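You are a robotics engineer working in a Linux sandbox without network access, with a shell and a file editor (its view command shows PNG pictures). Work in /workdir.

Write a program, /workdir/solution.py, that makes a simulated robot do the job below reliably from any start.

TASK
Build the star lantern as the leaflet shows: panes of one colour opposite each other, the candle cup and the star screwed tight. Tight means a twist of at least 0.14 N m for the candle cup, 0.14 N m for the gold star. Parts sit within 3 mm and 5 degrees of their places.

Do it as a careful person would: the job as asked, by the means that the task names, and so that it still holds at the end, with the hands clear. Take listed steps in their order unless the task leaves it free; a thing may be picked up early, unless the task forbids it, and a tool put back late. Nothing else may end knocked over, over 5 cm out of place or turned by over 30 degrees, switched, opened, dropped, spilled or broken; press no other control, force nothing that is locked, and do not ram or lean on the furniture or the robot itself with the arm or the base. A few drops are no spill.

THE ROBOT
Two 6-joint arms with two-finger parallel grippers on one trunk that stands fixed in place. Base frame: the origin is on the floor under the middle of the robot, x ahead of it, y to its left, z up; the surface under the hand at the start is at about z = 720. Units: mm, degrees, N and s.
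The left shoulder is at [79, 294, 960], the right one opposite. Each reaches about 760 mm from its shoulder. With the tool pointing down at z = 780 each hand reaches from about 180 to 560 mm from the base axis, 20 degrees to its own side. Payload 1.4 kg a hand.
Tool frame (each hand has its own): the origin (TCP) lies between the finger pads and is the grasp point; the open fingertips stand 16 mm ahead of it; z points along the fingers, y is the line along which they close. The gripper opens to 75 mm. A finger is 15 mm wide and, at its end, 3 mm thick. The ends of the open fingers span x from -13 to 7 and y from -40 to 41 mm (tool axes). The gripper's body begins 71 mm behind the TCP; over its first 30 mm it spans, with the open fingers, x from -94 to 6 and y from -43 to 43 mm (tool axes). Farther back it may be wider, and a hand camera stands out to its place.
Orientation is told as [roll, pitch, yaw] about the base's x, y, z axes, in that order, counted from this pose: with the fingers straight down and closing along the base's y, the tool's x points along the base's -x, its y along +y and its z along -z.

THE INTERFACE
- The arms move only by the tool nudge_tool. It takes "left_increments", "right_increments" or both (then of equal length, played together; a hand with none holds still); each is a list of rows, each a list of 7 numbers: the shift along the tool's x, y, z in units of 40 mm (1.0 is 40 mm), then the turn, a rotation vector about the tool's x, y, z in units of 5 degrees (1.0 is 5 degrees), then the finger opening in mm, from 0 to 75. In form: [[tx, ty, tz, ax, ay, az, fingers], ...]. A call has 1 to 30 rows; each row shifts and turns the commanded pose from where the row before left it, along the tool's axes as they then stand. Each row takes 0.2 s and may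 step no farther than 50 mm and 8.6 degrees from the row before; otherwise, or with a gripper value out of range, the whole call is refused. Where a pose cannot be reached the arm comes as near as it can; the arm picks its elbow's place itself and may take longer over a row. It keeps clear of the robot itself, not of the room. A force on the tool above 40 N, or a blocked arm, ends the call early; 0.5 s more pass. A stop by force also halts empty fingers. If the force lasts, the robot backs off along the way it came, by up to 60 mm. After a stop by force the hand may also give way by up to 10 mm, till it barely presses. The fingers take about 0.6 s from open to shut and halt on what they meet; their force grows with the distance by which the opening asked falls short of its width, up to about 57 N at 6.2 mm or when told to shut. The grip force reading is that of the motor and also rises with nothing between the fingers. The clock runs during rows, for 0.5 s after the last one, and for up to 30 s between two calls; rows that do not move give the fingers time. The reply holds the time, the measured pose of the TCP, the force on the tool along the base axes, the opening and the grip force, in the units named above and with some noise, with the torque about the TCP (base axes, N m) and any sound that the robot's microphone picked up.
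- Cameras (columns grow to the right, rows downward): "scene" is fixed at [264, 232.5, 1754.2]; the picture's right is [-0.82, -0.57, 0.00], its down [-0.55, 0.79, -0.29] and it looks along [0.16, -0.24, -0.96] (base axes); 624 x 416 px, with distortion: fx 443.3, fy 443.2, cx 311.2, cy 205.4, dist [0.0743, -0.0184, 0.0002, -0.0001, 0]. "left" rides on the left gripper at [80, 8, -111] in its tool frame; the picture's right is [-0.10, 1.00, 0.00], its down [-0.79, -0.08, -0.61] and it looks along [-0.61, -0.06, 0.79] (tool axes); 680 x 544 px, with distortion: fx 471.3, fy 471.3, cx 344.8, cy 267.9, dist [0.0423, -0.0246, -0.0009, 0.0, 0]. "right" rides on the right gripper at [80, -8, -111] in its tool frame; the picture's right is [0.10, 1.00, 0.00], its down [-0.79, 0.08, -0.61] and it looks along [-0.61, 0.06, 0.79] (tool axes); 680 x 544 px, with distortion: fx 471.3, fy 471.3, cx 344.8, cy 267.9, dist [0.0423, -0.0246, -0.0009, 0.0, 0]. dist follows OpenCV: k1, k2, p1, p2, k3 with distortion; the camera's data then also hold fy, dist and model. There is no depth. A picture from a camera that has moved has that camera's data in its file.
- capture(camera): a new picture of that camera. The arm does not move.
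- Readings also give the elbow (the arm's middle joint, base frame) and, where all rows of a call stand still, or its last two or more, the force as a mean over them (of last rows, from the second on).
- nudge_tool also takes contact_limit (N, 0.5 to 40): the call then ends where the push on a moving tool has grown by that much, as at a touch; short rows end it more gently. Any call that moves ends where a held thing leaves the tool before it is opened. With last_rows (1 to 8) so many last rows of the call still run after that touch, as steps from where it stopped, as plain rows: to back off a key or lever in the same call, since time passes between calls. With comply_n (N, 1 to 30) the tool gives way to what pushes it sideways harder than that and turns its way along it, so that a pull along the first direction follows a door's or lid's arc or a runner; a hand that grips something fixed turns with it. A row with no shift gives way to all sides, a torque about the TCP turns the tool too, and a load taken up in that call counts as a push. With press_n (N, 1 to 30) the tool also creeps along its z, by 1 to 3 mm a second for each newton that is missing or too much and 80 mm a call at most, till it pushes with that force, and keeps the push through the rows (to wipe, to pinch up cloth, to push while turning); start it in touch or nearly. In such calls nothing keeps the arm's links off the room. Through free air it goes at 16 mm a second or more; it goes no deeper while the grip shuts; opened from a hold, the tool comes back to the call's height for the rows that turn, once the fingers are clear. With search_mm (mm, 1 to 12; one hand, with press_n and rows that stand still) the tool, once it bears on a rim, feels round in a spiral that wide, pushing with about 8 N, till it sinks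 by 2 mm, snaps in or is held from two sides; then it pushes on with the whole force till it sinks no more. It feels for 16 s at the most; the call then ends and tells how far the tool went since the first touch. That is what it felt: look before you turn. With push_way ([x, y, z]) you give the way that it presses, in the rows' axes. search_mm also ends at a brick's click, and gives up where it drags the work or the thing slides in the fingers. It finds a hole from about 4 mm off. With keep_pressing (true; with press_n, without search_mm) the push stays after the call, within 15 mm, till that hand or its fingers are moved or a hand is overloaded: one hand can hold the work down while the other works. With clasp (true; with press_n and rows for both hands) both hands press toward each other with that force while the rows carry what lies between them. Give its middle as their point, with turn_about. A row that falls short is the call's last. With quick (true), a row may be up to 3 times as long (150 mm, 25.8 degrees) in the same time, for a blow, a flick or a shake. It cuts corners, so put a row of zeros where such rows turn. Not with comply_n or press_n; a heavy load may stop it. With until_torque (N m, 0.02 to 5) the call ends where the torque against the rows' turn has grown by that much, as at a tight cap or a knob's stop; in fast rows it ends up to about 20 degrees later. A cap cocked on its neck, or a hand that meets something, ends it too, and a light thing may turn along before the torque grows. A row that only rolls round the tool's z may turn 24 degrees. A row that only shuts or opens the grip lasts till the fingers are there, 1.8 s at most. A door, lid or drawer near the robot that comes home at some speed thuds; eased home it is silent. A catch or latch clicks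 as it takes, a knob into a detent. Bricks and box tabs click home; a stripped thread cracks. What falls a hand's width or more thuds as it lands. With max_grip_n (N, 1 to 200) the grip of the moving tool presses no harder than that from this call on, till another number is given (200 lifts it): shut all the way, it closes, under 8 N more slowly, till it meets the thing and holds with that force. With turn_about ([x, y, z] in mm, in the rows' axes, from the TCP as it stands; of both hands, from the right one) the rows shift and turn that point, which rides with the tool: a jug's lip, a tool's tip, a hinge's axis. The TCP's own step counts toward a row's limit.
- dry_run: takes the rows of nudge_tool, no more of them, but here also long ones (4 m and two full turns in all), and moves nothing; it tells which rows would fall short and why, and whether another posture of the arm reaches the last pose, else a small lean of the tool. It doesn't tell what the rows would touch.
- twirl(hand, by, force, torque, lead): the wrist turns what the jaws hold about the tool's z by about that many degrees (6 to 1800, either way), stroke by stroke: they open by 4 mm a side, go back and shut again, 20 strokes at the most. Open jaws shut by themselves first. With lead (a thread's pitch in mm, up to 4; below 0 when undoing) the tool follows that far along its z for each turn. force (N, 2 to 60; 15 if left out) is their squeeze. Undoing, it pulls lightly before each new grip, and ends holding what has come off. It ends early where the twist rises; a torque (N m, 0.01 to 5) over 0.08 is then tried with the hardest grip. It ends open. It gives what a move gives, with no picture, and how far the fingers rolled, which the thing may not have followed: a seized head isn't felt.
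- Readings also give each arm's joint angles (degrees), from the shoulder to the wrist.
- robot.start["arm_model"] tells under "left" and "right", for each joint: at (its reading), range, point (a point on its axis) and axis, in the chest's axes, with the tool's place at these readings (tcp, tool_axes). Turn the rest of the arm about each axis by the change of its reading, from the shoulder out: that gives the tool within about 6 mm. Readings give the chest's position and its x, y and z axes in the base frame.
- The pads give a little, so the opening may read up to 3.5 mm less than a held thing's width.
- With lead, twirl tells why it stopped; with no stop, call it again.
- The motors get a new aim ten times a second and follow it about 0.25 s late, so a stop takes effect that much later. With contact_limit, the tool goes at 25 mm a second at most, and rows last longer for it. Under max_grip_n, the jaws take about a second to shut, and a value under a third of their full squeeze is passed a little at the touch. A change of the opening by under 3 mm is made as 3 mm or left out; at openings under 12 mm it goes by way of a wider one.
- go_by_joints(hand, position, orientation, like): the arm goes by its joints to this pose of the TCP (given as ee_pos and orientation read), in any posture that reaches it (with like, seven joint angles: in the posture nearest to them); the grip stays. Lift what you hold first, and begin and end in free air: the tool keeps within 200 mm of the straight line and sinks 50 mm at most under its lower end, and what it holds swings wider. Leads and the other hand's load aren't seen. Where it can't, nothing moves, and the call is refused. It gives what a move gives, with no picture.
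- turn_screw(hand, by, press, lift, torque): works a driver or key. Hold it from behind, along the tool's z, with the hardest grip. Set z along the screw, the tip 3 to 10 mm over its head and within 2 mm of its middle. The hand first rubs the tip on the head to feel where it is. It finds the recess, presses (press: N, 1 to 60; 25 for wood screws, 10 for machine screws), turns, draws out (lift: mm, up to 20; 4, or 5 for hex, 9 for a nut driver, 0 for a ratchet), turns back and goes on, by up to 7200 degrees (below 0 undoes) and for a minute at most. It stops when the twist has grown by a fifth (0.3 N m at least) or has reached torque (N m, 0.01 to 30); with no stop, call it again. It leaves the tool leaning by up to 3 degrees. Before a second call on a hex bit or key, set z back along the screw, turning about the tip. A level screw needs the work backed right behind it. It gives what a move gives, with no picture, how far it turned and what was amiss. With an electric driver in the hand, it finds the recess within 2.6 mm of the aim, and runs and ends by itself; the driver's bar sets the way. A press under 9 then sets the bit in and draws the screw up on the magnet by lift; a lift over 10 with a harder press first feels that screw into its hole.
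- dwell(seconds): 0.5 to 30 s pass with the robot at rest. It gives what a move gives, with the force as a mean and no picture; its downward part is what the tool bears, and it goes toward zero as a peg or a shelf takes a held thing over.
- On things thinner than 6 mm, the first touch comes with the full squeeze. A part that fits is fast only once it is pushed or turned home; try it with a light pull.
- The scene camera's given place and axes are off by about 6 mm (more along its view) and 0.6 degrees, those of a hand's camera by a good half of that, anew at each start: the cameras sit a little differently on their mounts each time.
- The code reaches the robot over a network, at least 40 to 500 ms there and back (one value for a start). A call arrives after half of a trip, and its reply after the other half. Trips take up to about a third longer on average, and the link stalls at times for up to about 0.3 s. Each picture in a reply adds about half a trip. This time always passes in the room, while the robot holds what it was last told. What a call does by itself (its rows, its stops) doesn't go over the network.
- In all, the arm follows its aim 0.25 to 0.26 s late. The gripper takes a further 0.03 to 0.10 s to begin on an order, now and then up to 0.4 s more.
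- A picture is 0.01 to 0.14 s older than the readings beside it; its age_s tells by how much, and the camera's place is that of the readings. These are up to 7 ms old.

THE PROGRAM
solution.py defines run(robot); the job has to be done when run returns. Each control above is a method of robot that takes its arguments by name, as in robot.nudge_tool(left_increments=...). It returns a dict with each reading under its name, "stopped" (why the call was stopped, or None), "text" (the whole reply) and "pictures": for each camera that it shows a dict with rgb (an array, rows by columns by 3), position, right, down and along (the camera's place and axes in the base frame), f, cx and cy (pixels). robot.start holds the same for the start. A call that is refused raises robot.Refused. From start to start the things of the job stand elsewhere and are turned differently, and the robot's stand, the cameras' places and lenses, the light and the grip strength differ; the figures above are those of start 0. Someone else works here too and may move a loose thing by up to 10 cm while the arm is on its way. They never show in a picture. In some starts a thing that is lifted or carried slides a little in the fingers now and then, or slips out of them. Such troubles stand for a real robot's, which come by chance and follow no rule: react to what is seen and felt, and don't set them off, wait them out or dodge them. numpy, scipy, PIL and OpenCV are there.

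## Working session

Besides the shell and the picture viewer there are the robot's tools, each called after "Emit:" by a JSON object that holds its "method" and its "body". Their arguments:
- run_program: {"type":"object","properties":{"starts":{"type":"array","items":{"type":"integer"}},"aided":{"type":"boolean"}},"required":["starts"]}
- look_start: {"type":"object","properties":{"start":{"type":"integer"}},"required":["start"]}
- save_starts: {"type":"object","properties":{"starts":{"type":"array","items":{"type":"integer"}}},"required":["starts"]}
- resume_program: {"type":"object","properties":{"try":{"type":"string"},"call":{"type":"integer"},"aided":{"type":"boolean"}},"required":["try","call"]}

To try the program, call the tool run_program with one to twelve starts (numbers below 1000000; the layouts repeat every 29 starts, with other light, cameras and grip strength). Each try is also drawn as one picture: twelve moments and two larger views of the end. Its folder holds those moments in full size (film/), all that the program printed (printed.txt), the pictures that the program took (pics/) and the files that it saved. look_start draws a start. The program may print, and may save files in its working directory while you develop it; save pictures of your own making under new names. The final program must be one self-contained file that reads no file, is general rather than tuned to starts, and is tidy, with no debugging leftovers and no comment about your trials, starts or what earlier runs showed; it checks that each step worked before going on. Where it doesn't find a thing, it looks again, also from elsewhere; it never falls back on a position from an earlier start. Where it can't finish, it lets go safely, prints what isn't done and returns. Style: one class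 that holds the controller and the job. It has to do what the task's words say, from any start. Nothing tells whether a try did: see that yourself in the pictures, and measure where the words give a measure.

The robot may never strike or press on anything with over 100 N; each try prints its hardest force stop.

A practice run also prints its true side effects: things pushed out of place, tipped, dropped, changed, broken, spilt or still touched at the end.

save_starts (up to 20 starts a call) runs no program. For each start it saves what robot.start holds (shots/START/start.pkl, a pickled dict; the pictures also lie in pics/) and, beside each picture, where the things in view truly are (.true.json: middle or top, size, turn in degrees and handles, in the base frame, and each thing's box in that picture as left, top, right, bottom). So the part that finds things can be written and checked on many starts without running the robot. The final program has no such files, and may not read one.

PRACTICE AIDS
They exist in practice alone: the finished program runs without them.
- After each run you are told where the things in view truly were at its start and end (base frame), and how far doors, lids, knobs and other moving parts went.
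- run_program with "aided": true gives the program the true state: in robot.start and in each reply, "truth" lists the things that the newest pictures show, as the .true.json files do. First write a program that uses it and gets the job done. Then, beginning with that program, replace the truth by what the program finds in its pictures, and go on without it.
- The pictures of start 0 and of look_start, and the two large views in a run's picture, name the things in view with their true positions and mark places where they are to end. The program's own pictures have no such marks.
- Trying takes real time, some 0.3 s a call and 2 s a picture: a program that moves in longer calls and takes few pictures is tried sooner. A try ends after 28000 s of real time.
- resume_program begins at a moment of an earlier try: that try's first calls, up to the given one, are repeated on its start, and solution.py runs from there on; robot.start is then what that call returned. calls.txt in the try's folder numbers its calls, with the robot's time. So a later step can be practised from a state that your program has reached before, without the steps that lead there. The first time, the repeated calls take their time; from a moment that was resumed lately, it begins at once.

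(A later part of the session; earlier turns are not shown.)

Emit:
{"method": "run_program", "body": {"starts": [38,29,31,32,30,50,40,33,55,57,39,54], "aided": true}}

```text
start 38: the program ran to its end; ended at 255 s after 92 calls; force stops 0; side effects: none; picture: runs/032_start38/film.png
truly, at the start (base frame, mm): short candle middle [480.0, -104.0, 765.0], turned 78.0 degrees; grooved post middle [380.0, 210.0, 807.0], turned -90.0 degrees; grooved post middle [380.0, 270.0, 807.0], turned -90.0 degrees; grooved post middle [380.0, 330.0, 807.0], turned -90.0 degrees; grooved post middle [380.0, 390.0, 807.0], turned -90.0 degrees; red pane middle [390.0, -217.0, 793.0], turned 0.0 degrees; green pane middle [390.0, -269.0, 793.0], turned 0.0 degrees; red pane middle [390.0, -321.0, 793.0], turned 0.0 degrees; green pane middle [390.0, -373.0, 793.0], turned 0.0 degrees; top frame middle [553.0, 329.0, 738.0], turned 103.0 degrees; tin roof middle [533.0, -259.0, 768.0], turned -169.0 degrees; candle cup middle [390.0, -8.0, 744.0], turned -122.0 degrees; gold star middle [412.0, -107.0, 737.0], turned 85.0 degrees; lantern board middle [465.0, 10.0, 734.0], turned -90.0 degrees; lantern base middle [510.0, 10.0, 742.0], turned -90.0 degrees; yellow t-shirt middle [635.0, -532.0, 758.0], its own corners (two of the hem, then the upper outer ends) [[637.0, -605.0, 721.0], [627.0, -544.0, 721.0], [721.0, -477.0, 721.0], [555.0, -586.0, 721.0]], the middle of its top edge [637.0, -452.0, 732.0], 18% lying open
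truly, at the end (base frame, mm): short candle middle [480.0, -104.0, 765.0], turned 78.0 degrees; grooved post middle [380.0, 210.0, 807.0], turned -90.0 degrees; grooved post middle [380.0, 390.0, 807.0], turned -90.0 degrees; red pane middle [390.0, -217.0, 793.0], turned 0.0 degrees; green pane middle [390.0, -269.0, 793.0], turned 0.0 degrees; red pane middle [390.0, -321.0, 793.0], turned 0.0 degrees; green pane middle [390.0, -373.0, 793.0], turned 0.0 degrees; top frame middle [553.0, 329.0, 738.0], turned 103.0 degrees; tin roof middle [533.0, -259.0, 768.0], turned -169.0 degrees; candle cup middle [448.0, -11.0, 762.0], turned -117.0 degrees; gold star middle [411.0, -109.0, 737.0], turned 85.0 degrees; lantern board middle [465.0, 10.0, 734.0], turned -90.0 degrees; lantern base middle [510.0, 10.0, 742.0], turned -90.0 degrees; lantern leaflet middle [784.0, -19.0, 853.0], turned -87.0 degrees
55 Setback: the cup has slipped out of the hand
92 Setback: no grip reaches the cup
92 Setback: no grip reaches the cup
92 Setback: no grip reaches the cup
92 Setback: no grip reaches the cup
92 Setback: no grip reaches the cup
92 Setback: no grip reaches the cup
92 Setback: no grip reaches the cup
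FAILED 0 the candle cup

start 29: the program ran to its end; ended at 2327 s after 1431 calls; force stops 0; side effects: farol pane is still touched; picture: runs/032_start29/film.png
truly, at the start (base frame, mm): short candle middle [415.0, -103.0, 765.0], turned -8.0 degrees; grooved post middle [430.0, 210.0, 807.0], turned -90.0 degrees; grooved post middle [430.0, 270.0, 807.0], turned -90.0 degrees; grooved post middle [430.0, 330.0, 807.0], turned -90.0 degrees; grooved post middle [430.0, 390.0, 807.0], turned -90.0 degrees; red pane middle [440.0, -217.0, 793.0], turned 0.0 degrees; green pane middle [440.0, -269.0, 793.0], turned 0.0 degrees; red pane middle [440.0, -321.0, 793.0], turned 0.0 degrees; green pane middle [440.0, -373.0, 793.0], turned 0.0 degrees; top frame middle [588.0, 276.0, 738.0], turned -38.0 degrees; tin roof middle [600.0, -240.0, 768.0], turned -90.0 degrees; candle cup middle [415.0, -41.0, 744.0], turned -148.0 degrees; gold star middle [357.0, -75.0, 737.0], turned 36.0 degrees
truly, at the end (base frame, mm): grooved post middle [511.0, 61.0, 811.0], turned 89.0 degrees; grooved post middle [611.0, 60.0, 811.0], turned -1.0 degrees; grooved post middle [510.0, -39.0, 811.0], turned 179.0 degrees; grooved post middle [610.0, -41.0, 811.0], turned -91.0 degrees; red pane middle [610.0, 9.0, 811.0], turned 89.0 degrees; green pane middle [560.0, 60.0, 975.0], turned -9.0 degrees; red pane middle [510.0, 10.0, 811.0], turned 90.0 degrees; green pane middle [562.0, 60.0, 811.0], turned 0.0 degrees; top frame middle [588.0, 276.0, 738.0], turned -38.0 degrees; tin roof middle [600.0, -240.0, 768.0], turned -90.0 degrees; gold star middle [356.0, -75.0, 737.0], turned 36.0 degrees; lantern base middle [560.0, 10.0, 742.0],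 turned -91.0 degrees; lantern board middle [515.0, 10.0, 734.0], turned -90.0 degrees; lantern leaflet middle [820.0, 107.0, 853.0], turned -84.0 degrees
527 Setback: no free way for the right arm
899 Setback: the pane is not on its seat
1193 Setback: the pane does not go in
1431 Setback: a goal of the right arm is out of reach
1431 Setback: a goal of the right arm is out of reach
1431 Setback: a goal of the right arm is out of reach
1431 Setback: a goal of the right arm is out of reach
1431 Setback: a goal of the right arm is out of reach
1431 Setback: a goal of the right arm is out of reach
FAILED 10 the left green pane

start 31: the program ran to its end; ended at 2104 s after 1106 calls; force stops 0; side effects: farol pane is still touched; picture: runs/032_start31/film.png
truly, at the start (base frame, mm): short candle middle [460.0, -70.0, 765.0], turned -121.0 degrees; grooved post middle [430.0, 210.0, 807.0], turned -90.0 degrees; grooved post middle [430.0, 270.0, 807.0], turned -90.0 degrees; grooved post middle [430.0, 330.0, 807.0], turned -90.0 degrees; grooved post middle [430.0, 390.0, 807.0], turned -90.0 degrees; red pane middle [440.0, -217.0, 793.0], turned 0.0 degrees; green pane middle [440.0, -269.0, 793.0], turned 0.0 degrees; red pane middle [440.0, -321.0, 793.0], turned 0.0 degrees; green pane middle [440.0, -373.0, 793.0], turned 0.0 degrees; top frame middle [593.0, 271.0, 738.0], turned -42.0 degrees; tin roof middle [599.0, -330.0, 768.0], turned 54.0 degrees; candle cup middle [463.0, 58.0, 744.0], turned -95.0 degrees; gold star middle [371.0, -73.0, 737.0], turned -115.0 degrees
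truly, at the end (base frame, mm): grooved post middle [510.0, 60.0, 811.0], turned 90.0 degrees; grooved post middle [611.0, 59.0, 811.0], turned -1.0 degrees; grooved post middle [509.0, -40.0, 811.0], turned 179.0 degrees; grooved post middle [610.0, -41.0, 811.0], turned -92.0 degrees; red pane middle [610.0, 9.0, 811.0], turned 89.0 degrees; green pane middle [560.0, 57.0, 966.0], turned -9.0 degrees; red pane middle [510.0, 9.0, 811.0], turned 90.0 degrees; green pane middle [562.0, 60.0, 811.0], turned -1.0 degrees; top frame middle [593.0, 271.0, 738.0], turned -42.0 degrees; tin roof middle [599.0, -330.0, 768.0], turned 54.0 degrees; gold star middle [370.0, -75.0, 737.0], turned -115.0 degrees; lantern base middle [560.0, 10.0, 742.0], turned -91.0 degrees; lantern board middle [515.0, 10.0, 734.0], turned -90.0 degrees; lantern leaflet middle [836.0, -29.0, 853.0], turned -93.0 degrees
601 Setback: no free way for the right arm
605 Setback: no free way for the right arm
609 Setback: no free way for the right arm
815 Setback: the pane is not on its seat
990 Setback: the pane is not seen in the hand
1106 Setback: a goal of the right arm is out of reach
1106 Setback: a goal of the right arm is out of reach
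1106 Setback: a goal of the right arm is out of reach
1106 Setback: a goal of the right arm is out of reach
1106 Setback: a goal of the right arm is out of reach
1106 Setback: a goal of the right arm is out of reach
FAILED 10 the left green pane

start 32: the program ran to its end; ended at 1569 s after 796 calls; force stops 0; side effects: farol pane is still touched; picture: runs/032_start32/film.png
truly, at the start (base frame, mm): short candle middle [463.0, -28.0, 765.0], turned -177.0 degrees; grooved post middle [430.0, 260.0, 807.0], turned -90.0 degrees; grooved post middle [430.0, 320.0, 807.0], turned -90.0 degrees; grooved post middle [430.0, 380.0, 807.0], turned -90.0 degrees; grooved post middle [430.0, 440.0, 807.0], turned -90.0 degrees; red pane middle [440.0, -167.0, 793.0], turned 0.0 degrees; green pane middle [440.0, -219.0, 793.0], turned 0.0 degrees; red pane middle [440.0, -271.0, 793.0], turned 0.0 degrees; green pane middle [440.0, -323.0, 793.0], turned 0.0 degrees; top frame middle [632.0, 377.0, 738.0], turned 36.0 degrees; tin roof middle [599.0, -232.0, 768.0], turned 73.0 degrees; candle cup middle [521.0, 159.0, 744.0], turned 13.0 degrees; gold star middle [453.0, -82.0, 737.0], turned 46.0 degrees; lantern board middle [515.0, 60.0, 734.0], turned -90.0 degrees; yellow t-shirt middle [685.0, -482.0, 758.0], its own corners (two of the hem, then the upper outer ends) [[687.0, -555.0, 721.0], [677.0, -494.0, 721.0], [771.0, -427.0, 721.0], [605.0, -536.0, 721.0]], the middle of its top edge [687.0, -402.0, 732.0], 18% lying open; lantern base middle [560.0, 60.0, 742.0], turned -90.0 degrees
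truly, at the end (base frame, mm): short candle middle [559.0, 60.0, 797.0], turned -177.0 degrees; grooved post middle [510.0, 110.0, 811.0], turned 90.0 degrees; grooved post middle [611.0, 110.0, 811.0], turned 0.0 degrees; grooved post middle [509.0, 11.0, 811.0], turned -180.0 degrees; grooved post middle [610.0, 10.0, 811.0], turned -91.0 degrees; red pane middle [611.0, 60.0, 811.0], turned 90.0 degrees; green pane middle [559.0, 110.0, 811.0], turned 0.0 degrees; red pane middle [509.0, 60.0, 811.0], turned 90.0 degrees; green pane middle [569.0, 18.0, 957.0], turned -1.0 degrees; top frame middle [632.0, 377.0, 738.0], turned 36.0 degrees; tin roof middle [599.0, -232.0, 768.0], turned 73.0 degrees; candle cup middle [560.0, 60.0, 762.0], turned 103.0 degrees; gold star middle [451.0, -83.0, 737.0], turned 46.0 degrees; lantern base middle [560.0, 60.0, 742.0], turned -91.0 degrees; lantern board middle [515.0, 60.0, 734.0], turned -90.0 degrees; lantern leaflet middle [840.0, 156.0, 853.0], turned -88.0 degrees
516 Setback: no free way for the right arm
520 Setback: no free way for the right arm
524 Setback: no free way for the right arm
528 Setback: no free way for the right arm
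796 Setback: a goal of the right arm is out of reach
796 Setback: a goal of the right arm is out of reach
796 Setback: a goal of the right arm is out of reach
796 Setback: a goal of the right arm is out of reach
796 Setback: a goal of the right arm is out of reach
796 Setback: a goal of the right arm is out of reach
796 Setback: a goal of the right arm is out of reach
796 Setback: a goal of the right arm is out of reach
FAILED 11 the right green pane

start 30: the program ran to its end; ended at 2707 s after 1277 calls; force stops 0; side effects: none; picture: runs/032_start30/film.png
truly, at the start (base frame, mm): short candle middle [411.0, -105.0, 765.0], turned 36.0 degrees; grooved post middle [480.0, 160.0, 807.0], turned -90.0 degrees; grooved post middle [480.0, 220.0, 807.0], turned -90.0 degrees; grooved post middle [480.0, 280.0, 807.0], turned -90.0 degrees; grooved post middle [480.0, 340.0, 807.0], turned -90.0 degrees; red pane middle [490.0, -267.0, 793.0], turned 0.0 degrees; green pane middle [490.0, -319.0, 793.0], turned 0.0 degrees; red pane middle [490.0, -371.0, 793.0], turned 0.0 degrees; green pane middle [490.0, -423.0, 793.0], turned 0.0 degrees; top frame middle [637.0, 226.0, 738.0], turned 114.0 degrees; tin roof middle [664.0, -382.0, 768.0], turned 120.0 degrees; candle cup middle [532.0, 101.0, 744.0], turned -60.0 degrees; gold star middle [395.0, -184.0, 735.0], turned -26.0 degrees; lantern board middle [565.0, -40.0, 734.0], turned -90.0 degrees; lantern base middle [610.0, -40.0, 742.0], turned -90.0 degrees
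truly, at the end (base frame, mm): grooved post middle [661.0, 9.0, 811.0], turned 89.0 degrees; grooved post middle [561.0, 11.0, 811.0], turned 88.0 degrees; grooved post middle [560.0, -89.0, 811.0], turned 179.0 degrees; red pane middle [561.0, -39.0, 811.0], turned 88.0 degrees; green pane middle [612.0, 10.0, 811.0], turned -2.0 degrees; top frame middle [610.0, -40.0, 884.0], turned 88.0 degrees; tin roof middle [610.0, -40.0, 922.0], turned 87.0 degrees; gold star middle [610.0, -40.0, 981.0], turned 86.0 degrees
977 Setback: out of reach
done 1276 calls 2707.0 s cpu 194

start 50: the program ran to its end; ended at 4008 s after 1971 calls; force stops 0; side effects: farol frame is still touched; picture: runs/032_start50/film.png
truly, at the start (base frame, mm): short candle middle [384.0, -261.0, 756.0], turned 89.0 degrees; grooved post middle [480.0, 160.0, 807.0], turned -90.0 degrees; grooved post middle [480.0, 220.0, 807.0], turned -90.0 degrees; grooved post middle [480.0, 280.0, 807.0], turned -90.0 degrees; grooved post middle [480.0, 340.0, 807.0], turned -90.0 degrees; red pane middle [490.0, -267.0, 793.0], turned 0.0 degrees; green pane middle [490.0, -319.0, 793.0], turned 0.0 degrees; red pane middle [490.0, -371.0, 793.0], turned 0.0 degrees; green pane middle [490.0, -423.0, 793.0], turned 0.0 degrees; top frame middle [665.0, 189.0, 738.0], turned -164.0 degrees; tin roof middle [666.0, -351.0, 768.0], turned -67.0 degrees; candle cup middle [479.0, 55.0, 744.0], turned 28.0 degrees; gold star middle [559.0, -168.0, 737.0], turned -47.0 degrees
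truly, at the end (base frame, mm): short candle middle [611.0, -41.0, 797.0], turned 89.0 degrees; grooved post middle [670.0, -97.0, 813.0], turned -90.0 degrees; grooved post middle [669.0, 8.0, 812.0], turned 90.0 degrees; grooved post middle [555.0, 10.0, 812.0], turned 90.0 degrees; grooved post middle [555.0, -96.0, 812.0], turned 180.0 degrees; red pane middle [555.0, -42.0, 810.0], turned 90.0 degrees; green pane middle [604.0, 9.0, 816.0], turned -1.0 degrees; red pane middle [669.0, -42.0, 810.0], turned 90.0 degrees; green pane middle [609.0, -101.0, 816.0], turned 1.0 degrees; top frame middle [627.0, -27.0, 907.0], turned 175.0 degrees; tin roof middle [667.0, -351.0, 768.0], turned -67.0 degrees; candle cup middle [612.0, -41.0, 762.0], turned 43.0 degrees; lantern base middle [612.0, -41.0, 742.0], turned -90.0 degrees; lantern board middle [566.0, -40.0, 734.0], turned -90.0 degrees; lantern leaflet middle [893.0, -101.0, 853.0], turned -95.0 degrees
1234 Setback: the frame does not go in
1424 Setback: the frame does not go in
1613 Setback: the frame does not go in
1798 Setback: the frame does not go in
1970 Setback: the lantern is not as it was
CRASH 12 TimeoutError('time limit')

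start 40: the program ran to its end; ended at 4002 s after 2246 calls; force stops 0; side effects: farol star is still touched; picture: runs/032_start40/film.png
truly, at the start (base frame, mm): short candle middle [409.0, -188.0, 765.0], turned -41.0 degrees; grooved post middle [480.0, 110.0, 807.0], turned -90.0 degrees; grooved post middle [480.0, 170.0, 807.0], turned -90.0 degrees; grooved post middle [480.0, 230.0, 807.0], turned -90.0 degrees; grooved post middle [480.0, 290.0, 807.0], turned -90.0 degrees; red pane middle [490.0, -317.0, 793.0], turned 0.0 degrees; green pane middle [490.0, -369.0, 793.0], turned 0.0 degrees; red pane middle [490.0, -421.0, 793.0], turned 0.0 degrees; green pane middle [490.0, -473.0, 793.0], turned 0.0 degrees; top frame middle [646.0, 130.0, 738.0], turned 61.0 degrees; tin roof middle [706.0, -425.0, 768.0], turned 176.0 degrees; candle cup middle [517.0, 15.0, 744.0], turned 95.0 degrees; gold star middle [532.0, -202.0, 737.0], turned -69.0 degrees; lantern board middle [565.0, -90.0, 734.0], turned -90.0 degrees; lantern base middle [610.0, -90.0, 742.0], turned -90.0 degrees
truly, at the end (base frame, mm): grooved post middle [675.0, -41.0, 817.0], turned 90.0 degrees; grooved post middle [677.0, -148.0, 818.0], turned -91.0 degrees; grooved post middle [554.0, -140.0, 812.0], turned 180.0 degrees; grooved post middle [555.0, -40.0, 812.0], turned 180.0 degrees; red pane middle [554.0, -90.0, 810.0], turned 89.0 degrees; green pane middle [611.0, -40.0, 811.0], turned -1.0 degrees; red pane middle [674.0, -92.0, 809.0], turned 91.0 degrees; green pane middle [608.0, -143.0, 811.0], turned -4.0 degrees; top frame middle [599.0, -91.0, 884.0], turned 89.0 degrees; tin roof middle [599.0, -90.0, 923.0], turned 179.0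 degrees; gold star middle [600.0, -90.0, 982.0], turned 108.0 degrees; lantern base middle [610.0, -91.0, 742.0], turned -90.0 degrees; lantern board middle [565.0, -90.0, 734.0], turned -90.0 degrees; lantern leaflet middle [850.0, -29.0, 853.0], turned -91.0 degrees
1154 Setback: the frame is not on its seat
1160 Setback: the frame is not where it was
1430 Setback: the frame is not on its seat
1439 Setback: the frame has shifted
1527 Setback: the lantern is not as it was
1791 Setback: the frame does not go in
CRASH 15 TimeoutError('time limit')

start 33: the program ran to its end; ended at 2467 s after 1248 calls; force stops 0; side effects: none; picture: runs/032_start33/film.png
truly, at the start (base frame, mm): short candle middle [469.0, -160.0, 765.0], turned -24.0 degrees; grooved post middle [480.0, 110.0, 807.0], turned -90.0 degrees; grooved post middle [480.0, 170.0, 807.0], turned -90.0 degrees; grooved post middle [480.0, 230.0, 807.0], turned -90.0 degrees; grooved post middle [480.0, 290.0, 807.0], turned -90.0 degrees; red pane middle [490.0, -317.0, 793.0], turned 0.0 degrees; green pane middle [490.0, -369.0, 793.0], turned 0.0 degrees; red pane middle [490.0, -421.0, 793.0], turned 0.0 degrees; green pane middle [490.0, -473.0, 793.0], turned 0.0 degrees; top frame middle [660.0, 198.0, 738.0], turned 90.0 degrees; tin roof middle [656.0, -440.0, 768.0], turned -158.0 degrees; candle cup middle [570.0, 49.0, 744.0], turned -30.0 degrees; gold star middle [397.0, -146.0, 733.0], turned 112.0 degrees
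truly, at the end (base frame, mm): grooved post middle [559.0, -139.0, 811.0], turned 179.0 degrees; grooved post middle [661.0, -41.0, 811.0], turned 88.0 degrees; grooved post middle [560.0, -39.0, 811.0], turned 179.0 degrees; red pane middle [559.0, -89.0, 811.0], turned 89.0 degrees; green pane middle [609.0, -40.0, 811.0], turned -1.0 degrees; top frame middle [609.0, -90.0, 884.0], turned -1.0 degrees; tin roof middle [609.0, -90.0, 923.0], turned 178.0 degrees; gold star middle [609.0, -90.0, 981.0], turned 118.0 degrees
903 Setback: the frame has slipped out of the hand
done 1248 calls 2466.7 s cpu 203

start 55: the program ran to its end; ended at 2994 s after 1336 calls; force stops 0; side effects: none; picture: runs/032_start55/film.png
truly, at the start (base frame, mm): short candle middle [434.0, -196.0, 765.0], turned -1.0 degrees; grooved post middle [480.0, 60.0, 807.0], turned -90.0 degrees; grooved post middle [480.0, 120.0, 807.0], turned -90.0 degrees; grooved post middle [480.0, 180.0, 807.0], turned -90.0 degrees; grooved post middle [480.0, 240.0, 807.0], turned -90.0 degrees; red pane middle [490.0, -367.0, 793.0], turned 0.0 degrees; green pane middle [490.0, -419.0, 793.0], turned 0.0 degrees; red pane middle [490.0, -471.0, 793.0], turned 0.0 degrees; green pane middle [490.0, -523.0, 793.0], turned 0.0 degrees; top frame middle [679.0, 143.0, 738.0], turned -108.0 degrees; tin roof middle [691.0, -469.0, 768.0], turned -115.0 degrees; candle cup middle [493.0, -7.0, 744.0], turned 78.0 degrees; gold star middle [380.0, -278.0, 729.0], turned -172.0 degrees; lantern board middle [565.0, -140.0, 734.0], turned -90.0 degrees; lantern base middle [610.0, -140.0, 742.0], turned -90.0 degrees
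truly, at the end (base frame, mm): grooved post middle [559.0, -189.0, 811.0], turned 179.0 degrees; grooved post middle [661.0, -91.0, 811.0], turned 89.0 degrees; grooved post middle [561.0, -89.0, 811.0], turned 179.0 degrees; green pane middle [612.0, -90.0, 811.0], turned -2.0 degrees; red pane middle [560.0, -139.0, 811.0], turned 88.0 degrees; top frame middle [610.0, -141.0, 884.0], turned 178.0 degrees; tin roof middle [610.0, -141.0, 922.0], turned -93.0 degrees; gold star middle [610.0, -141.0, 981.0], turned 117.0 degrees
1043 Setback: the star has slipped out of the hand
done 1336 calls 2994.1 s cpu 213

start 57: the program ran to its end; ended at 4001 s after 2305 calls; force stops 0; side effects: farol pane is still touched; picture: runs/032_start57/film.png
truly, at the start (base frame, mm): short candle middle [469.0, -255.0, 765.0], turned -163.0 degrees; grooved post middle [480.0, 60.0, 807.0], turned -90.0 degrees; grooved post middle [480.0, 120.0, 807.0], turned -90.0 degrees; grooved post middle [480.0, 180.0, 807.0], turned -90.0 degrees; grooved post middle [480.0, 240.0, 807.0], turned -90.0 degrees; red pane middle [490.0, -367.0, 793.0], turned 0.0 degrees; green pane middle [490.0, -419.0, 793.0], turned 0.0 degrees; red pane middle [490.0, -471.0, 793.0], turned 0.0 degrees; green pane middle [490.0, -523.0, 793.0], turned 0.0 degrees; top frame middle [658.0, 157.0, 738.0], turned 129.0 degrees; tin roof middle [629.0, -447.0, 768.0], turned -174.0 degrees; candle cup middle [470.0, -22.0, 744.0], turned -75.0 degrees; gold star middle [530.0, -280.0, 756.0], turned -90.0 degrees
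truly, at the end (base frame, mm): short candle middle [610.0, -140.0, 797.0], turned -162.0 degrees; grooved post middle [560.0, -189.0, 811.0], turned -180.0 degrees; grooved post middle [661.0, -90.0, 811.0], turned 90.0 degrees; grooved post middle [660.0, -190.0, 811.0], turned -90.0 degrees; grooved post middle [561.0, -89.0, 811.0], turned 179.0 degrees; red pane middle [660.0, -139.0, 811.0], turned 89.0 degrees; green pane middle [490.0, -420.0, 793.0], turned 0.0 degrees; red pane middle [551.0, -137.0, 955.0], turned 90.0 degrees; green pane middle [490.0, -524.0, 793.0], turned 0.0 degrees; top frame middle [658.0, 157.0, 738.0], turned 129.0 degrees; tin roof middle [629.0, -447.0, 768.0], turned -174.0 degrees; gold star middle [421.0, -60.0, 756.0], turned -30.0 degrees; lantern base middle [610.0, -140.0, 742.0], turned -90.0 degrees; lantern board middle [565.0, -140.0, 734.0], turned -90.0 degrees; lantern leaflet middle [882.0, -27.0, 853.0], turned -91.0 degrees
574 Setback: the grip on the post has missed
602 Setback: the post is not where it was
619 Setback: the grip on the post has missed
681 Setback: the post is not to be found
1114 Setback: the pane does not go in
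1331 Setback: the pane does not go in
1579 Setback: the pane does not go in
1845 Setback: the pane does not go in
2124 Setback: the pane does not go in
CRASH 9 TimeoutError('time limit')

start 39: the program ran to its end; ended at 3249 s after 1827 calls; force stops 0; side effects: none; picture: runs/032_start39/film.png
truly, at the start (base frame, mm): short candle middle [478.0, -187.0, 765.0], turned -147.0 degrees; grooved post middle [530.0, 110.0, 807.0], turned -90.0 degrees; grooved post middle [530.0, 170.0, 807.0], turned -90.0 degrees; grooved post middle [530.0, 230.0, 807.0], turned -90.0 degrees; grooved post middle [530.0, 290.0, 807.0], turned -90.0 degrees; red pane middle [540.0, -317.0, 793.0], turned 0.0 degrees; green pane middle [540.0, -369.0, 793.0], turned 0.0 degrees; red pane middle [540.0, -421.0, 793.0], turned 0.0 degrees; green pane middle [540.0, -473.0, 793.0], turned 0.0 degrees; top frame middle [743.0, 214.0, 738.0], turned -180.0 degrees; tin roof middle [703.0, -415.0, 768.0], turned 28.0 degrees; candle cup middle [516.0, -136.0, 744.0], turned 131.0 degrees; gold star middle [552.0, -196.0, 737.0], turned -171.0 degrees
truly, at the end (base frame, mm): short candle middle [660.0, -90.0, 797.0], turned -147.0 degrees; grooved post middle [710.0, -40.0, 811.0], turned 90.0 degrees; grooved post middle [710.0, -141.0, 811.0], turned -90.0 degrees; grooved post middle [610.0, -140.0, 811.0], turned 180.0 degrees; grooved post middle [610.0, -40.0, 811.0], turned 89.0 degrees; red pane middle [711.0, -89.0, 811.0], turned 90.0 degrees; green pane middle [540.0, -370.0, 793.0], turned 0.0 degrees; red pane middle [596.0, -120.0, 781.0], turned 62.0 degrees; green pane middle [540.0, -474.0, 793.0], turned 0.0 degrees; top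 frame middle [743.0, 214.0, 738.0], turned -180.0 degrees; tin roof middle [703.0, -415.0, 768.0], turned 28.0 degrees; gold star middle [486.0, -6.0, 737.0], turned -123.0 degrees; lantern board middle [615.0, -90.0, 734.0], turned -90.0 degrees; lantern base middle [660.0, -90.0, 742.0], turned -90.0 degrees; lantern leaflet middle [914.0, -215.0, 853.0], turned -90.0 degrees
1037 Setback: the pane does not go in
1299 Setback: the pane does not go in
1597 Setback: the pane is not on its seat
1636 Setback: the pane is not to be found
1668 Setback: the pane is not to be found
1700 Setback: the pane is not to be found
1732 Setback: the pane is not to be found
1763 Setback: the pane is not to be found
1795 Setback: the pane is not to be found
1827 Setback: the pane is not to be found
FAILED 9 the near red pane

start 54: the program ran to its end; ended at 1431 s after 723 calls; force stops 0; side effects: farol post is still touched; picture: runs/032_start54/film.png
truly, at the start (base frame, mm): short candle middle [461.0, -100.0, 765.0], turned -13.0 degrees; grooved post middle [530.0, 210.0, 807.0], turned -90.0 degrees; grooved post middle [530.0, 270.0, 807.0], turned -90.0 degrees; grooved post middle [530.0, 330.0, 807.0], turned -90.0 degrees; grooved post middle [530.0, 390.0, 807.0], turned -90.0 degrees; red pane middle [540.0, -217.0, 793.0], turned 0.0 degrees; green pane middle [540.0, -269.0, 793.0], turned 0.0 degrees; red pane middle [540.0, -321.0, 793.0], turned 0.0 degrees; green pane middle [540.0, -373.0, 793.0], turned 0.0 degrees; top frame middle [728.0, 319.0, 738.0], turned -101.0 degrees; tin roof middle [692.0, -290.0, 768.0], turned 83.0 degrees; candle cup middle [538.0, 40.0, 744.0], turned 12.0 degrees; gold star middle [476.0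, -53.0, 737.0], turned 14.0 degrees
truly, at the end (base frame, mm): short candle middle [661.0, 10.0, 797.0], turned -14.0 degrees; grooved post middle [610.0, -40.0, 811.0], turned -179.0 degrees; grooved post middle [622.0, 57.0, 847.0], turned 91.0 degrees; grooved post middle [711.0, 59.0, 811.0], turned 90.0 degrees; grooved post middle [710.0, -41.0, 811.0], turned -89.0 degrees; red pane middle [540.0, -218.0, 793.0], turned 0.0 degrees; green pane middle [540.0, -270.0, 793.0], turned 0.0 degrees; red pane middle [540.0, -322.0, 793.0], turned 0.0 degrees; green pane middle [540.0, -374.0, 793.0], turned 0.0 degrees; top frame middle [728.0, 319.0, 738.0], turned -101.0 degrees; tin roof middle [692.0, -290.0, 768.0], turned 82.0 degrees; candle cup middle [661.0, 10.0, 762.0], turned -33.0 degrees; gold star middle [476.0, -53.0, 737.0], turned 14.0 degrees; lantern base middle [661.0, 10.0, 742.0], turned -90.0 degrees; lantern board middle [615.0, 10.0, 734.0], turned -90.0 degrees; lantern leaflet middle [919.0, -63.0, 853.0], turned -88.0 degrees
693 Setback: no free way for the right arm
694 Setback: no free way for the right arm
695 Setback: no free way for the right arm
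696 Setback: no free way for the right arm
697 Setback: no free way for the right arm
698 Setback: no free way for the right arm
722 Setback: no free way for the right arm
723 Setback: no free way for the right arm
FAILED 7 the near left post
```

```bash
cd /workdir; cat dev/lg.sh dev/seg.sh; for r in 032_start30 032_start33 032_start55; do echo == $r; grep -E "STEP|REPORT|PLAN|STOP|SOUND" runs/$r/log.txt | cut -c1-130; done
```

```text
#!/bin/bash
# lg.sh RUN [pattern] : short log
grep -E "${2:-STEP|PLAN|REPORT|SEAT|STOP|SOUND|FAILED|UNSURE|CRASH|done}" /workdir/runs/$1/log.txt | sed -E 's/ +/ /g; s/\[ /[/g; s/ \]/]/g' | cut -c1-${3:-170}
#!/bin/bash
# seg.sh RUN from to [pattern] [width]
awk -F'[][ ]' -v a=$2 -v b=$3 '$2>=a && $2<=b' /workdir/runs/$1/log.txt | grep -E "${4:-.}" | grep -vE "look \w+ (sure|fair)|CHECKP" | sed -E 's/ +/ /g; s/\[ /[/g; s/ \]/]/g; s/ [0-9]+s\]/]/' | cut -c1-${5:-170}
== 032_start30
[0 0s] STEP -1 finding the parts cpu 3 MB 131
[33 91s] STEP 0 the candle cup cpu 16 MB 162
[37 105s] PLAN cup right 3.73 grip [ 0.  0. 25.] tilt 40 berth h0 lean0 cpu 0
[84 212s] STEP 1 screwing the cup tight cpu 29 MB 162
[269 626s] STEP 2 the candle cpu 44 MB 162
[273 636s] PLAN candle right 3.97 grip [ 0.  0. 52.] tilt 40 berth h0 lean0 cpu 1
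[316 728s] STEP 3 laying the gold star ready cpu 52 MB 162
[321 748s] STEP 4 the far right post cpu 57 MB 165
[321 748s] PLAN post right 3.79 grip [  0.   0. 112.] tilt 60 berth h0 lean0 cpu 0
[375 858s] STEP 5 the far left post cpu 67 MB 165
[375 858s] PLAN post right 3.13 grip [ -7.88   0.   113.39] tilt 80 via cpu 1
[399 907s] PLAN post right 2.9 grip [  0.     7.52 114.74] tilt 70 berth h0 lean0 cpu 0
[458 1026s] STEP 6 the near right post cpu 78 MB 165
[458 1026s] PLAN post left 4.26 grip [  0.   0. 112.] tilt 70 berth h0 lean0 cpu 0
[501 1122s] STEP 7 the near left post cpu 86 MB 165
[501 1122s] PLAN post left 3.49 grip [ 0.  0. 95.] tilt 30 berth h0 lean0 cpu 0
[548 1222s] STEP 8 the far red pane cpu 95 MB 169
[548 1222s] PLAN pane right 3.45 grip [  0.   0. 112.] tilt 70 berth h128 lean20 cpu 0
[622 1363s] STEP 9 the near red pane cpu 105 MB 169
[622 1363s] PLAN pane right 2.52 grip [ 15.   0. 119.] tilt 70 berth h8 lean0 cpu 0
[689 1494s] STEP 10 the left green pane cpu 116 MB 169
[689 1494s] PLAN pane right 3.36 grip [ 15.   0. 119.] tilt 65 berth h8 lean0 cpu 0
[764 1636s] STEP 11 the right green pane cpu 127 MB 169
[764 1636s] PLAN pane right 3.59 grip [ 15.   0. 119.] tilt 55 berth h0 lean0 cpu 0
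[843 1781s] STEP 12 the top frame cpu 139 MB 169
[846 1789s] PLAN frame left 3.11 grip [ 0. 50. 20.] tilt 30 via cpu 1
[869 1825s] PLAN frame left 3.18 grip [-10.  50.  20.] tilt 50 berth h0 lean0 cpu 0
[920 1919s] STEP 13 the roof cpu 151 MB 169
[923 1926s] PLAN roof right 3.87 grip [ 0.  0. 62.] tilt 55 berth h0 lean0 cpu 0
[970 2020s] STEP 14 the gold star cpu 160 MB 169
[970 2020s] PLAN star right 2.58 grip [-4.43 -7.68 13.56] tilt 80 berth h0 lean0 cpu 1
[977 2037s] REPORT Setback: out of reach
[977 2037s] PLAN star left 2.75 grip [ 2.29 -8.56 15.44] tilt 100 berth h0 lean0 cpu 1
[1038 2160s] STEP 15 screwing the star tight cpu 172 MB 169
== 032_start33
[0 0s] STEP -1 finding the parts cpu 2 MB 131
[31 79s] STEP 0 the candle cup cpu 18 MB 162
[34 88s] PLAN cup right 3.75 grip [ 0.  0. 25.] tilt 35 berth h0 lean0 cpu 0
[80 178s] STEP 1 screwing the cup tight cpu 29 MB 162
[332 669s] STEP 2 the candle cpu 53 MB 162
[336 678s] PLAN candle right 3.97 grip [ 0.  0. 52.] tilt 40 berth h0 lean0 cpu 1
[375 756s] STEP 3 laying the gold star ready cpu 62 MB 162
[380 774s] STEP 4 the far right post cpu 68 MB 165
[380 774s] PLAN post right 3.99 grip [  0.   0. 112.] tilt 60 berth h0 lean0 cpu 0
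[430 870s] STEP 5 the far left post cpu 77 MB 165
[430 870s] PLAN post right 3.18 grip [ -7.88   0.   113.39] tilt 80 via cpu 1
[455 919s] PLAN post right 3.09 grip [  0.     6.93 116.  ] tilt 60 berth h0 lean0 cpu 0
[499 1010s] STEP 6 the near right post cpu 88 MB 165
[499 1010s] PLAN post right 3.88 grip [  0.   0. 112.] tilt 40 berth h0 lean0 cpu 0
[547 1097s] STEP 7 the near left post cpu 98 MB 167
[547 1097s] PLAN post right 3.12 grip [ -0.    -7.88 129.39] tilt 80 via cpu 1
[572 1146s] PLAN post right 2.77 grip [  7.88  -0.   113.39] tilt 80 berth h0 lean0 cpu 0
[615 1243s] STEP 8 the far red pane cpu 110 MB 170
[615 1243s] PLAN pane right 3.76 grip [  0.   0. 112.] tilt 65 berth h128 lean20 cpu 0
[673 1346s] STEP 9 the near red pane cpu 119 MB 170
[673 1346s] PLAN pane right 2.82 grip [ 15.   0. 119.] tilt 70 berth h8 lean0 cpu 0
[735 1463s] STEP 10 the left green pane cpu 130 MB 170
[735 1463s] PLAN pane right 3.5 grip [ 15.   0. 112.] tilt 55 berth h0 lean0 cpu 0
[796 1566s] STEP 11 the right green pane cpu 139 MB 170
[796 1566s] PLAN pane right 3.73 grip [ 15.   0. 112.] tilt 50 berth h0 lean0 cpu 0
[853 1664s] STEP 12 the top frame cpu 146 MB 170
[856 1671s] PLAN frame left 3.11 grip [ 0. 50. 20.] tilt 40 via cpu 0
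[885 1712s] PLAN frame right 3.37 grip [ 0. 50. 20.] tilt 50 berth h0 lean0 cpu 0
[901 1744s] STOP nudge_tool stopped in row 7 (right hand): the held thing left the tool; the commanded pose is now the measured on
[903 1748s] REPORT Setback: the frame has slipped out of the hand
[906 1755s] PLAN frame right 3.61 grip [10. 50. 17.] tilt 50 berth h0 lean0 cpu 0
[951 1841s] STEP 13 the roof cpu 168 MB 170
[954 1847s] PLAN roof right 3.93 grip [ 0.  0. 62.] tilt 45 berth h0 lean0 cpu 0
[1005 1937s] STEP 14 the gold star cpu 177 MB 170
[1005 1937s] PLAN star right 3.24 grip [-0. -9. 17.] tilt 90 berth h0 lean0 cpu 1
[1069 2038s] STEP 15 screwing the star tight cpu 189 MB 170
== 032_start55
[0 0s] STEP -1 finding the parts cpu 2 MB 131
[32 92s] STEP 0 the candle cup cpu 18 MB 162
[36 104s] PLAN cup right 3.76 grip [ 0.  0. 25.] tilt 35 berth h0 lean0 cpu 1
[89 220s] STEP 1 screwing the cup tight cpu 31 MB 162
[278 675s] STEP 2 the candle cpu 46 MB 163
[282 684s] PLAN candle right 3.97 grip [ 0.  0. 52.] tilt 30 berth h0 lean0 cpu 0
[330 788s] STEP 3 laying the gold star ready cpu 56 MB 163
[335 808s] STEP 4 the far right post cpu 60 MB 166
[335 808s] PLAN post right 4.15 grip [  0.   0. 112.] tilt 70 berth h0 lean0 cpu 0
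[379 914s] STEP 5 the far left post cpu 69 MB 166
[379 914s] PLAN post right 3.22 grip [ -7.88   0.   113.39] tilt 80 via cpu 1
[405 970s] PLAN post right 2.89 grip [  0.     6.93 116.  ] tilt 60 berth h0 lean0 cpu 0
[458 1086s] STEP 6 the near right post cpu 81 MB 166
[458 1086s] PLAN post right 3.92 grip [  0.   0. 112.] tilt 40 berth h0 lean0 cpu 0
[497 1178s] STEP 7 the near left post cpu 89 MB 168
[497 1178s] PLAN post right 3.16 grip [ -0.    -7.52 114.74] tilt 70 via cpu 1
[521 1232s] PLAN post right 2.83 grip [  7.52  -0.   114.74] tilt 70 berth h0 lean0 cpu 0
[581 1356s] STEP 8 the far red pane cpu 106 MB 168
[581 1356s] PLAN pane right 3.96 grip [  0.   0. 112.] tilt 60 berth h128 lean24 cpu 0
[670 1530s] STEP 9 the near red pane cpu 118 MB 168
[670 1530s] PLAN pane right 3.82 grip [ 15.   0. 112.] tilt 60 berth h128 lean8 cpu 0
[797 1759s] STEP 10 the left green pane cpu 136 MB 168
[797 1759s] PLAN pane right 3.61 grip [ 15.   0. 112.] tilt 50 berth h0 lean0 cpu 0
[848 1869s] STEP 11 the right green pane cpu 144 MB 168
[848 1869s] PLAN pane right 3.78 grip [ 15.   0. 112.] tilt 45 berth h0 lean0 cpu 0
[894 1970s] STEP 12 the top frame cpu 151 MB 168
[897 1978s] PLAN frame left 3.18 grip [ 0. 50. 20.] tilt 50 via cpu 0
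[927 2032s] PLAN frame right 3.27 grip [  0. -50.  17.] tilt 50 berth h0 lean0 cpu 0
[978 2150s] STEP 13 the roof cpu 162 MB 168
[981 2156s] PLAN roof right 3.9 grip [ 0.  0. 62.] tilt 50 berth h0 lean0 cpu 0
[1028 2258s] STEP 14 the gold star cpu 172 MB 168
[1028 2258s] PLAN star right 3.06 grip [-0.   -8.86 18.56] tilt 80 berth h0 lean0 cpu 1
[1041 2282s] STOP nudge_tool stopped in row 18 (right hand): the held thing left the tool; the commanded pose is now the measured 
[1043 2290s] REPORT Setback: the star has slipped out of the hand
[1060 2338s] PLAN star right 3.4 grip [ 2.29 -8.56 18.56] tilt 80 berth h0 lean0 cpu 1
[1111 2441s] STEP 15 screwing the star tight cpu 192 MB 168
```

View /workdir/runs/032_start30/film.png

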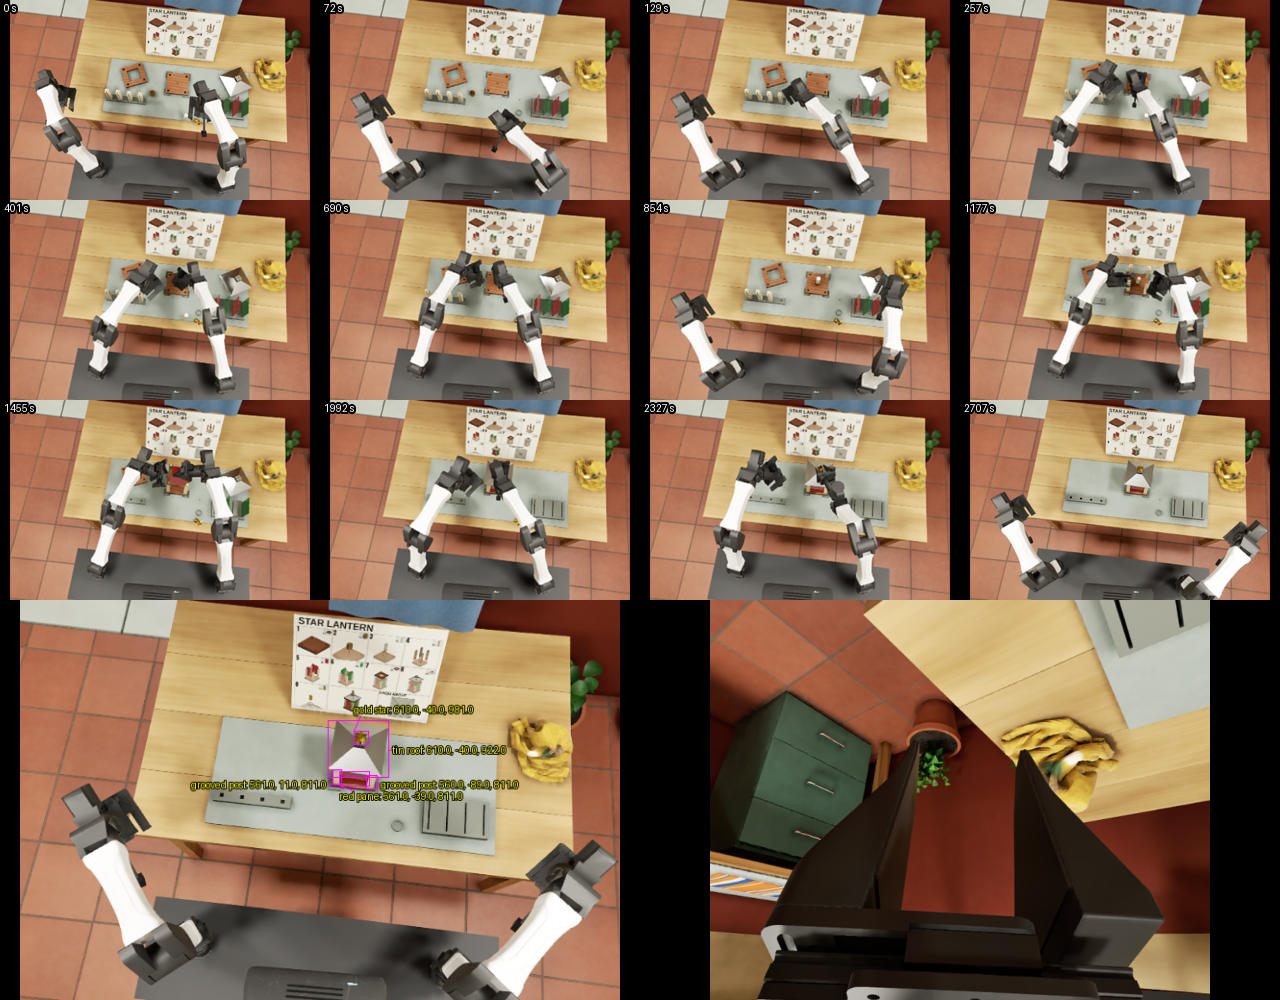

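```bash
cd /workdir; dev/lg.sh 032_start50 | tail -32; dev/seg.sh 032_start50 1000 1130 "obs|SWUNG|line |grasp|TOOK|PLAN" 200
```

```text
[1900 3874s] look right UNSURE 0.26 360 chg [0. 0. 0. 0. 0. 0.] cpu 0.5
[1901 3874s] look left UNSURE 0.22 226 chg [0. 0. 0. 0. 0. 0.] cpu 0.4
[1905 3890s] look right UNSURE 0.22 297 chg [0. 0. 0. 0. 0. 0.] cpu 0.3
[1906 3890s] look left UNSURE 0.26 223 chg [0. 0. 0. 0. 0. 0.] cpu 0.5
[1911 3900s] look left UNSURE 0.31 297 chg [0. 0. 0. 0. 0. 0.] cpu 0.4
[1914 3906s] look right UNSURE 0.35 378 chg [0. 0. 0. 0. 0. 0.] cpu 0.4
[1915 3906s] look left UNSURE 0.31 294 chg [0. 0. 0. 0. 0. 0.] cpu 0.3
[1919 3914s] look right UNSURE 0.38 367 chg [0. 0. 0. 0. 0. 0.] cpu 0.4
[1920 3914s] look left UNSURE 0.17 208 chg [0. 0. 0. 0. 0. 0.] cpu 0.3
[1923 3921s] look right UNSURE 0.28 339 chg [0. 0. 0. 0. 0. 0.] cpu 0.3
[1924 3921s] look left UNSURE 0.2 221 chg [0. 0. 0. 0. 0. 0.] cpu 0.4
[1930 3931s] look right UNSURE 0.3 338 chg [0. 0. 0. 0. 0. 0.] cpu 0.4
[1931 3931s] look left UNSURE 0.19 239 chg [0. 0. 0. 0. 0. 0.] cpu 0.3
[1935 3947s] look right UNSURE 0.3 303 chg [0. 0. 0. 0. 0. 0.] cpu 0.4
[1936 3947s] look left UNSURE 0.16 178 chg [0. 0. 0. 0. 0. 0.] cpu 0.4
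[1941 3956s] look left UNSURE 0.28 269 chg [0. 0. 0. 0. 0. 0.] cpu 0.4
[1944 3964s] look right UNSURE 0.36 374 chg [0. 0. 0. 0. 0. 0.] cpu 0.4
[1945 3964s] look left UNSURE 0.32 272 chg [0. 0. 0. 0. 0. 0.] cpu 0.3
[1950 3973s] look right UNSURE 0.37 360 chg [0. 0. 0. 0. 0. 0.] cpu 0.3
[1951 3973s] look left UNSURE 0.21 219 chg [0. 0. 0. 0. 0. 0.] cpu 0.3
[1955 3982s] look right UNSURE 0.36 340 chg [0. 0. 0. 0. 0. 0.] cpu 0.3
[1956 3982s] look left UNSURE 0.25 325 chg [0. 0. 0. 0. 0. 0.] cpu 0.3
[1965 3995s] look right UNSURE 0.37 321 chg [0. 0. 0. 0. 0. 0.] cpu 0.3
[1966 3995s] look left UNSURE 0.34 332 chg [0. 0. 0. 0. 0. 0.] cpu 0.3
[1969 4003s] look right UNSURE 0.24 333 chg [0. 0. 0. 0. 0. 0.] cpu 0.4
[1970 4003s] look left UNSURE 0.35 331 chg [0. 0. 0. 0. 0. 0.] cpu 0.4
[1970 4003s] REPORT Setback: the lantern is not as it was
[1970 4003s] PLAN frame left 2.59 grip [-10. 50. 20.] tilt 60 berth h0 lean0 cpu 0
[1971 4008s] CRASH ~~^^^^^^^^^^^^^^^^^^^^^^^^^^^^^^^^
 done = self.follow(arm, np.concatenate([np.linspace(a, b, 8) for a, b in zip(path, path[1:])]))
 done = self.play(arm, aims + [aims[-1], aims[-1] if push else self.resting(arm, path[-1])], **options)
[1971 4008s] CRASH 12 TimeoutError('time limit')
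[1021] PLAN frame left 2.66 grip [10. 50. 20.] tilt 50 berth h0 lean0 cpu 0
[1031] grasp 0.73 315 chg [-0.82 0.34 -0.19 0.05 -0.01 0.34] w 29.3
[1031] TOOK frame 29.3 50.8
[1044] line False [0.96 2.18 20.86 0.26 0.28 0.38]
[1046] obs [0.24 -0.75 4.22 -0.46 0.02 -0.2] base [-0.09 0.3 -0.32] [-0.18 0.08 -0.08] [0.3 -0.25 0.15] [0.06 0.06 0.39] [-0.12 -0.25 -0.03]
[1046] line True [-0.47 -0.6 4.29 -0.46 0.01 0.06]
[1050] obs [-0.12 -0.7 5.06 -0.53 -0.02 0.11] base [-0.51 0.19 -0.39] [0.54 0.59 -0.01] [0.18 0.33 0.06] [-0.13 0.08 -0.16] [-0.05 -0.15 -0.03]
[1053] line False [-0.55 -0.23 4.92 -0.52 -0.01 0.47]
[1055] obs [0.63 -0.93 6.16 -0.54 -0.49 0.26] base [-0.37 0.3 -0.55] [0.6 0.26 -0.16] [0.18 -0.2 0.03] [-0.08 -0.24 -0.19] [0.19 -0.3 0.11]
[1055] line True [1.44 -0.8 6.23 -0.53 -0.49 0.17]
[1058] off SWUNG3 False [6.08 -3.05 1.39 -0.86 -1.14 0.17] F [-3.3 2. 3.6] aim-q [-0.03 3.04 0.36 1.42 -0.02 0.06] w 29.3
[1060] obs [6.43 -3.06 1.81 -0.99 -1.13 0.39] base [-0.68 0.51 -0.73] [0.14 0.26 0.07] [-0.18 0.2 -0.1] [0.05 -0.08 -0.73] [-0.16 0.02 -0.17]
[1069] obs [-2.31 0.43 15.92 0.47 0.9 -0.33] base [-0.37 0.9 -0.98] [0.15 0.36 -0.01] [0.55 -0.28 0.11] [0.05 -0.04 0.18] [0.31 0.17 0.05]
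[1076] line False [-2.79 -0.08 15.92 0.47 0.89 -0.21]
[1078] obs [1.4 -0.41 6.45 -0.14 -0.65 0.04] base [0.15 0.95 -1.04] [-0.27 0.3 0.03] [-0.04 -0.06 0.05] [-0.14 0.15 0.] [-0.13 0.12 0.04]
[1078] line True [0.65 -1.65 6.44 -0.13 -0.65 0.16]
[1082] obs [0.36 -1.24 6.01 -0.16 -0.59 0.24] base [0.05 1.2 -0.93] [0.28 0.36 0.24] [0.68 -0.31 0.31] [0.06 0. 0.9] [-0.11 -0.08 0.14]
[1082] line True [0.83 -0.41 5.98 -0.16 -0.59 0.45]
[1085] off SWUNG3 False [4.43 -2.16 0.54 -0.39 -1.11 0.5] F [-7.8 4.7 2.7] aim-q [0. 3.33 -0.13 1.5 -0.09 0.01] w 29.3
[1087] obs [4.47 -2.53 0.86 -0.65 -1.07 0.73] base [0.03 1.17 -1.04] [-0.25 0.16 -0.1] [0.38 0.04 0.11] [0.02 -0.45 -0.45] [0.05 0. 0.16]
[1096] obs [-2.74 -0.01 19.46 0.37 0.54 -0.28] base [0.69 1.34 -1.41] [0.19 -0.08 0.2] [-0.14 -0.09 -0.] [-0.19 -0.26 0.17] [-0.12 -0.1 0.08]
[1103] line False [-3.04 -1.01 19.51 0.37 0.53 0.09]
[1105] obs [0.45 0.04 2.95 -0.03 -0.7 0.21] base [1.36 1.08 -1.45] [0.12 -0.07 0.06] [-0.07 -0.11 0.09] [-0.14 -0.29 0.44] [0.06 0.05 0.06]
[1105] line True [-0.32 0.49 3.02 -0.03 -0.7 0.08]
[1109] obs [-1.38 1.46 1.03 0.1 -0.41 0.09] base [1.46 1.11 -1.73] [0.06 0.09 -0.24] [-0.19 -0.2 0.01] [0.24 0.24 0.15] [-0.15 -0.35 0.14]
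[1116] line False [-1.62 1.44 0.95 0.09 -0.4 0.52]
[1118] obs [0.37 -0.12 4.28 -0.03 -0.61 0.43] base [1.46 1.36 -1.9] [0.21 0.11 -0.18] [0.32 0. 0.14] [0.07 0.17 0.7] [-0.07 -0.32 0.28]
[1122] line False [0.25 0.03 4.29 -0.03 -0.61 0.93]
[1124] obs [0.01 -0.61 4.77 -0. -0.53 0.21] base [1.42 1.67 -2.24] [0.31 0.4 -0.02] [-0. 0.14 0.01] [0.17 -0.15 0.57] [-0.06 -0.14 0.02]
[1124] line True [-0.15 -0.99 4.74 -0. -0.53 0.12]
[1127] off SWUNG3 False [6.02 -4.74 0.28 -0.48 -1.19 0.18] F [-9.5 5.9 -0.9] aim-q [0. 2.16 1.94 0.67 0.01 -0.1] w 29.3
[1129] obs [6.04 -4.62 1.55 -0.6 -1.28 0.21] base [1.7 1.43 -2.19] [0.05 0.34 -0.29] [0.12 0.04 -0.] [-0.31 0.07 0.31] [-0.18 -0.2 0.05]
```

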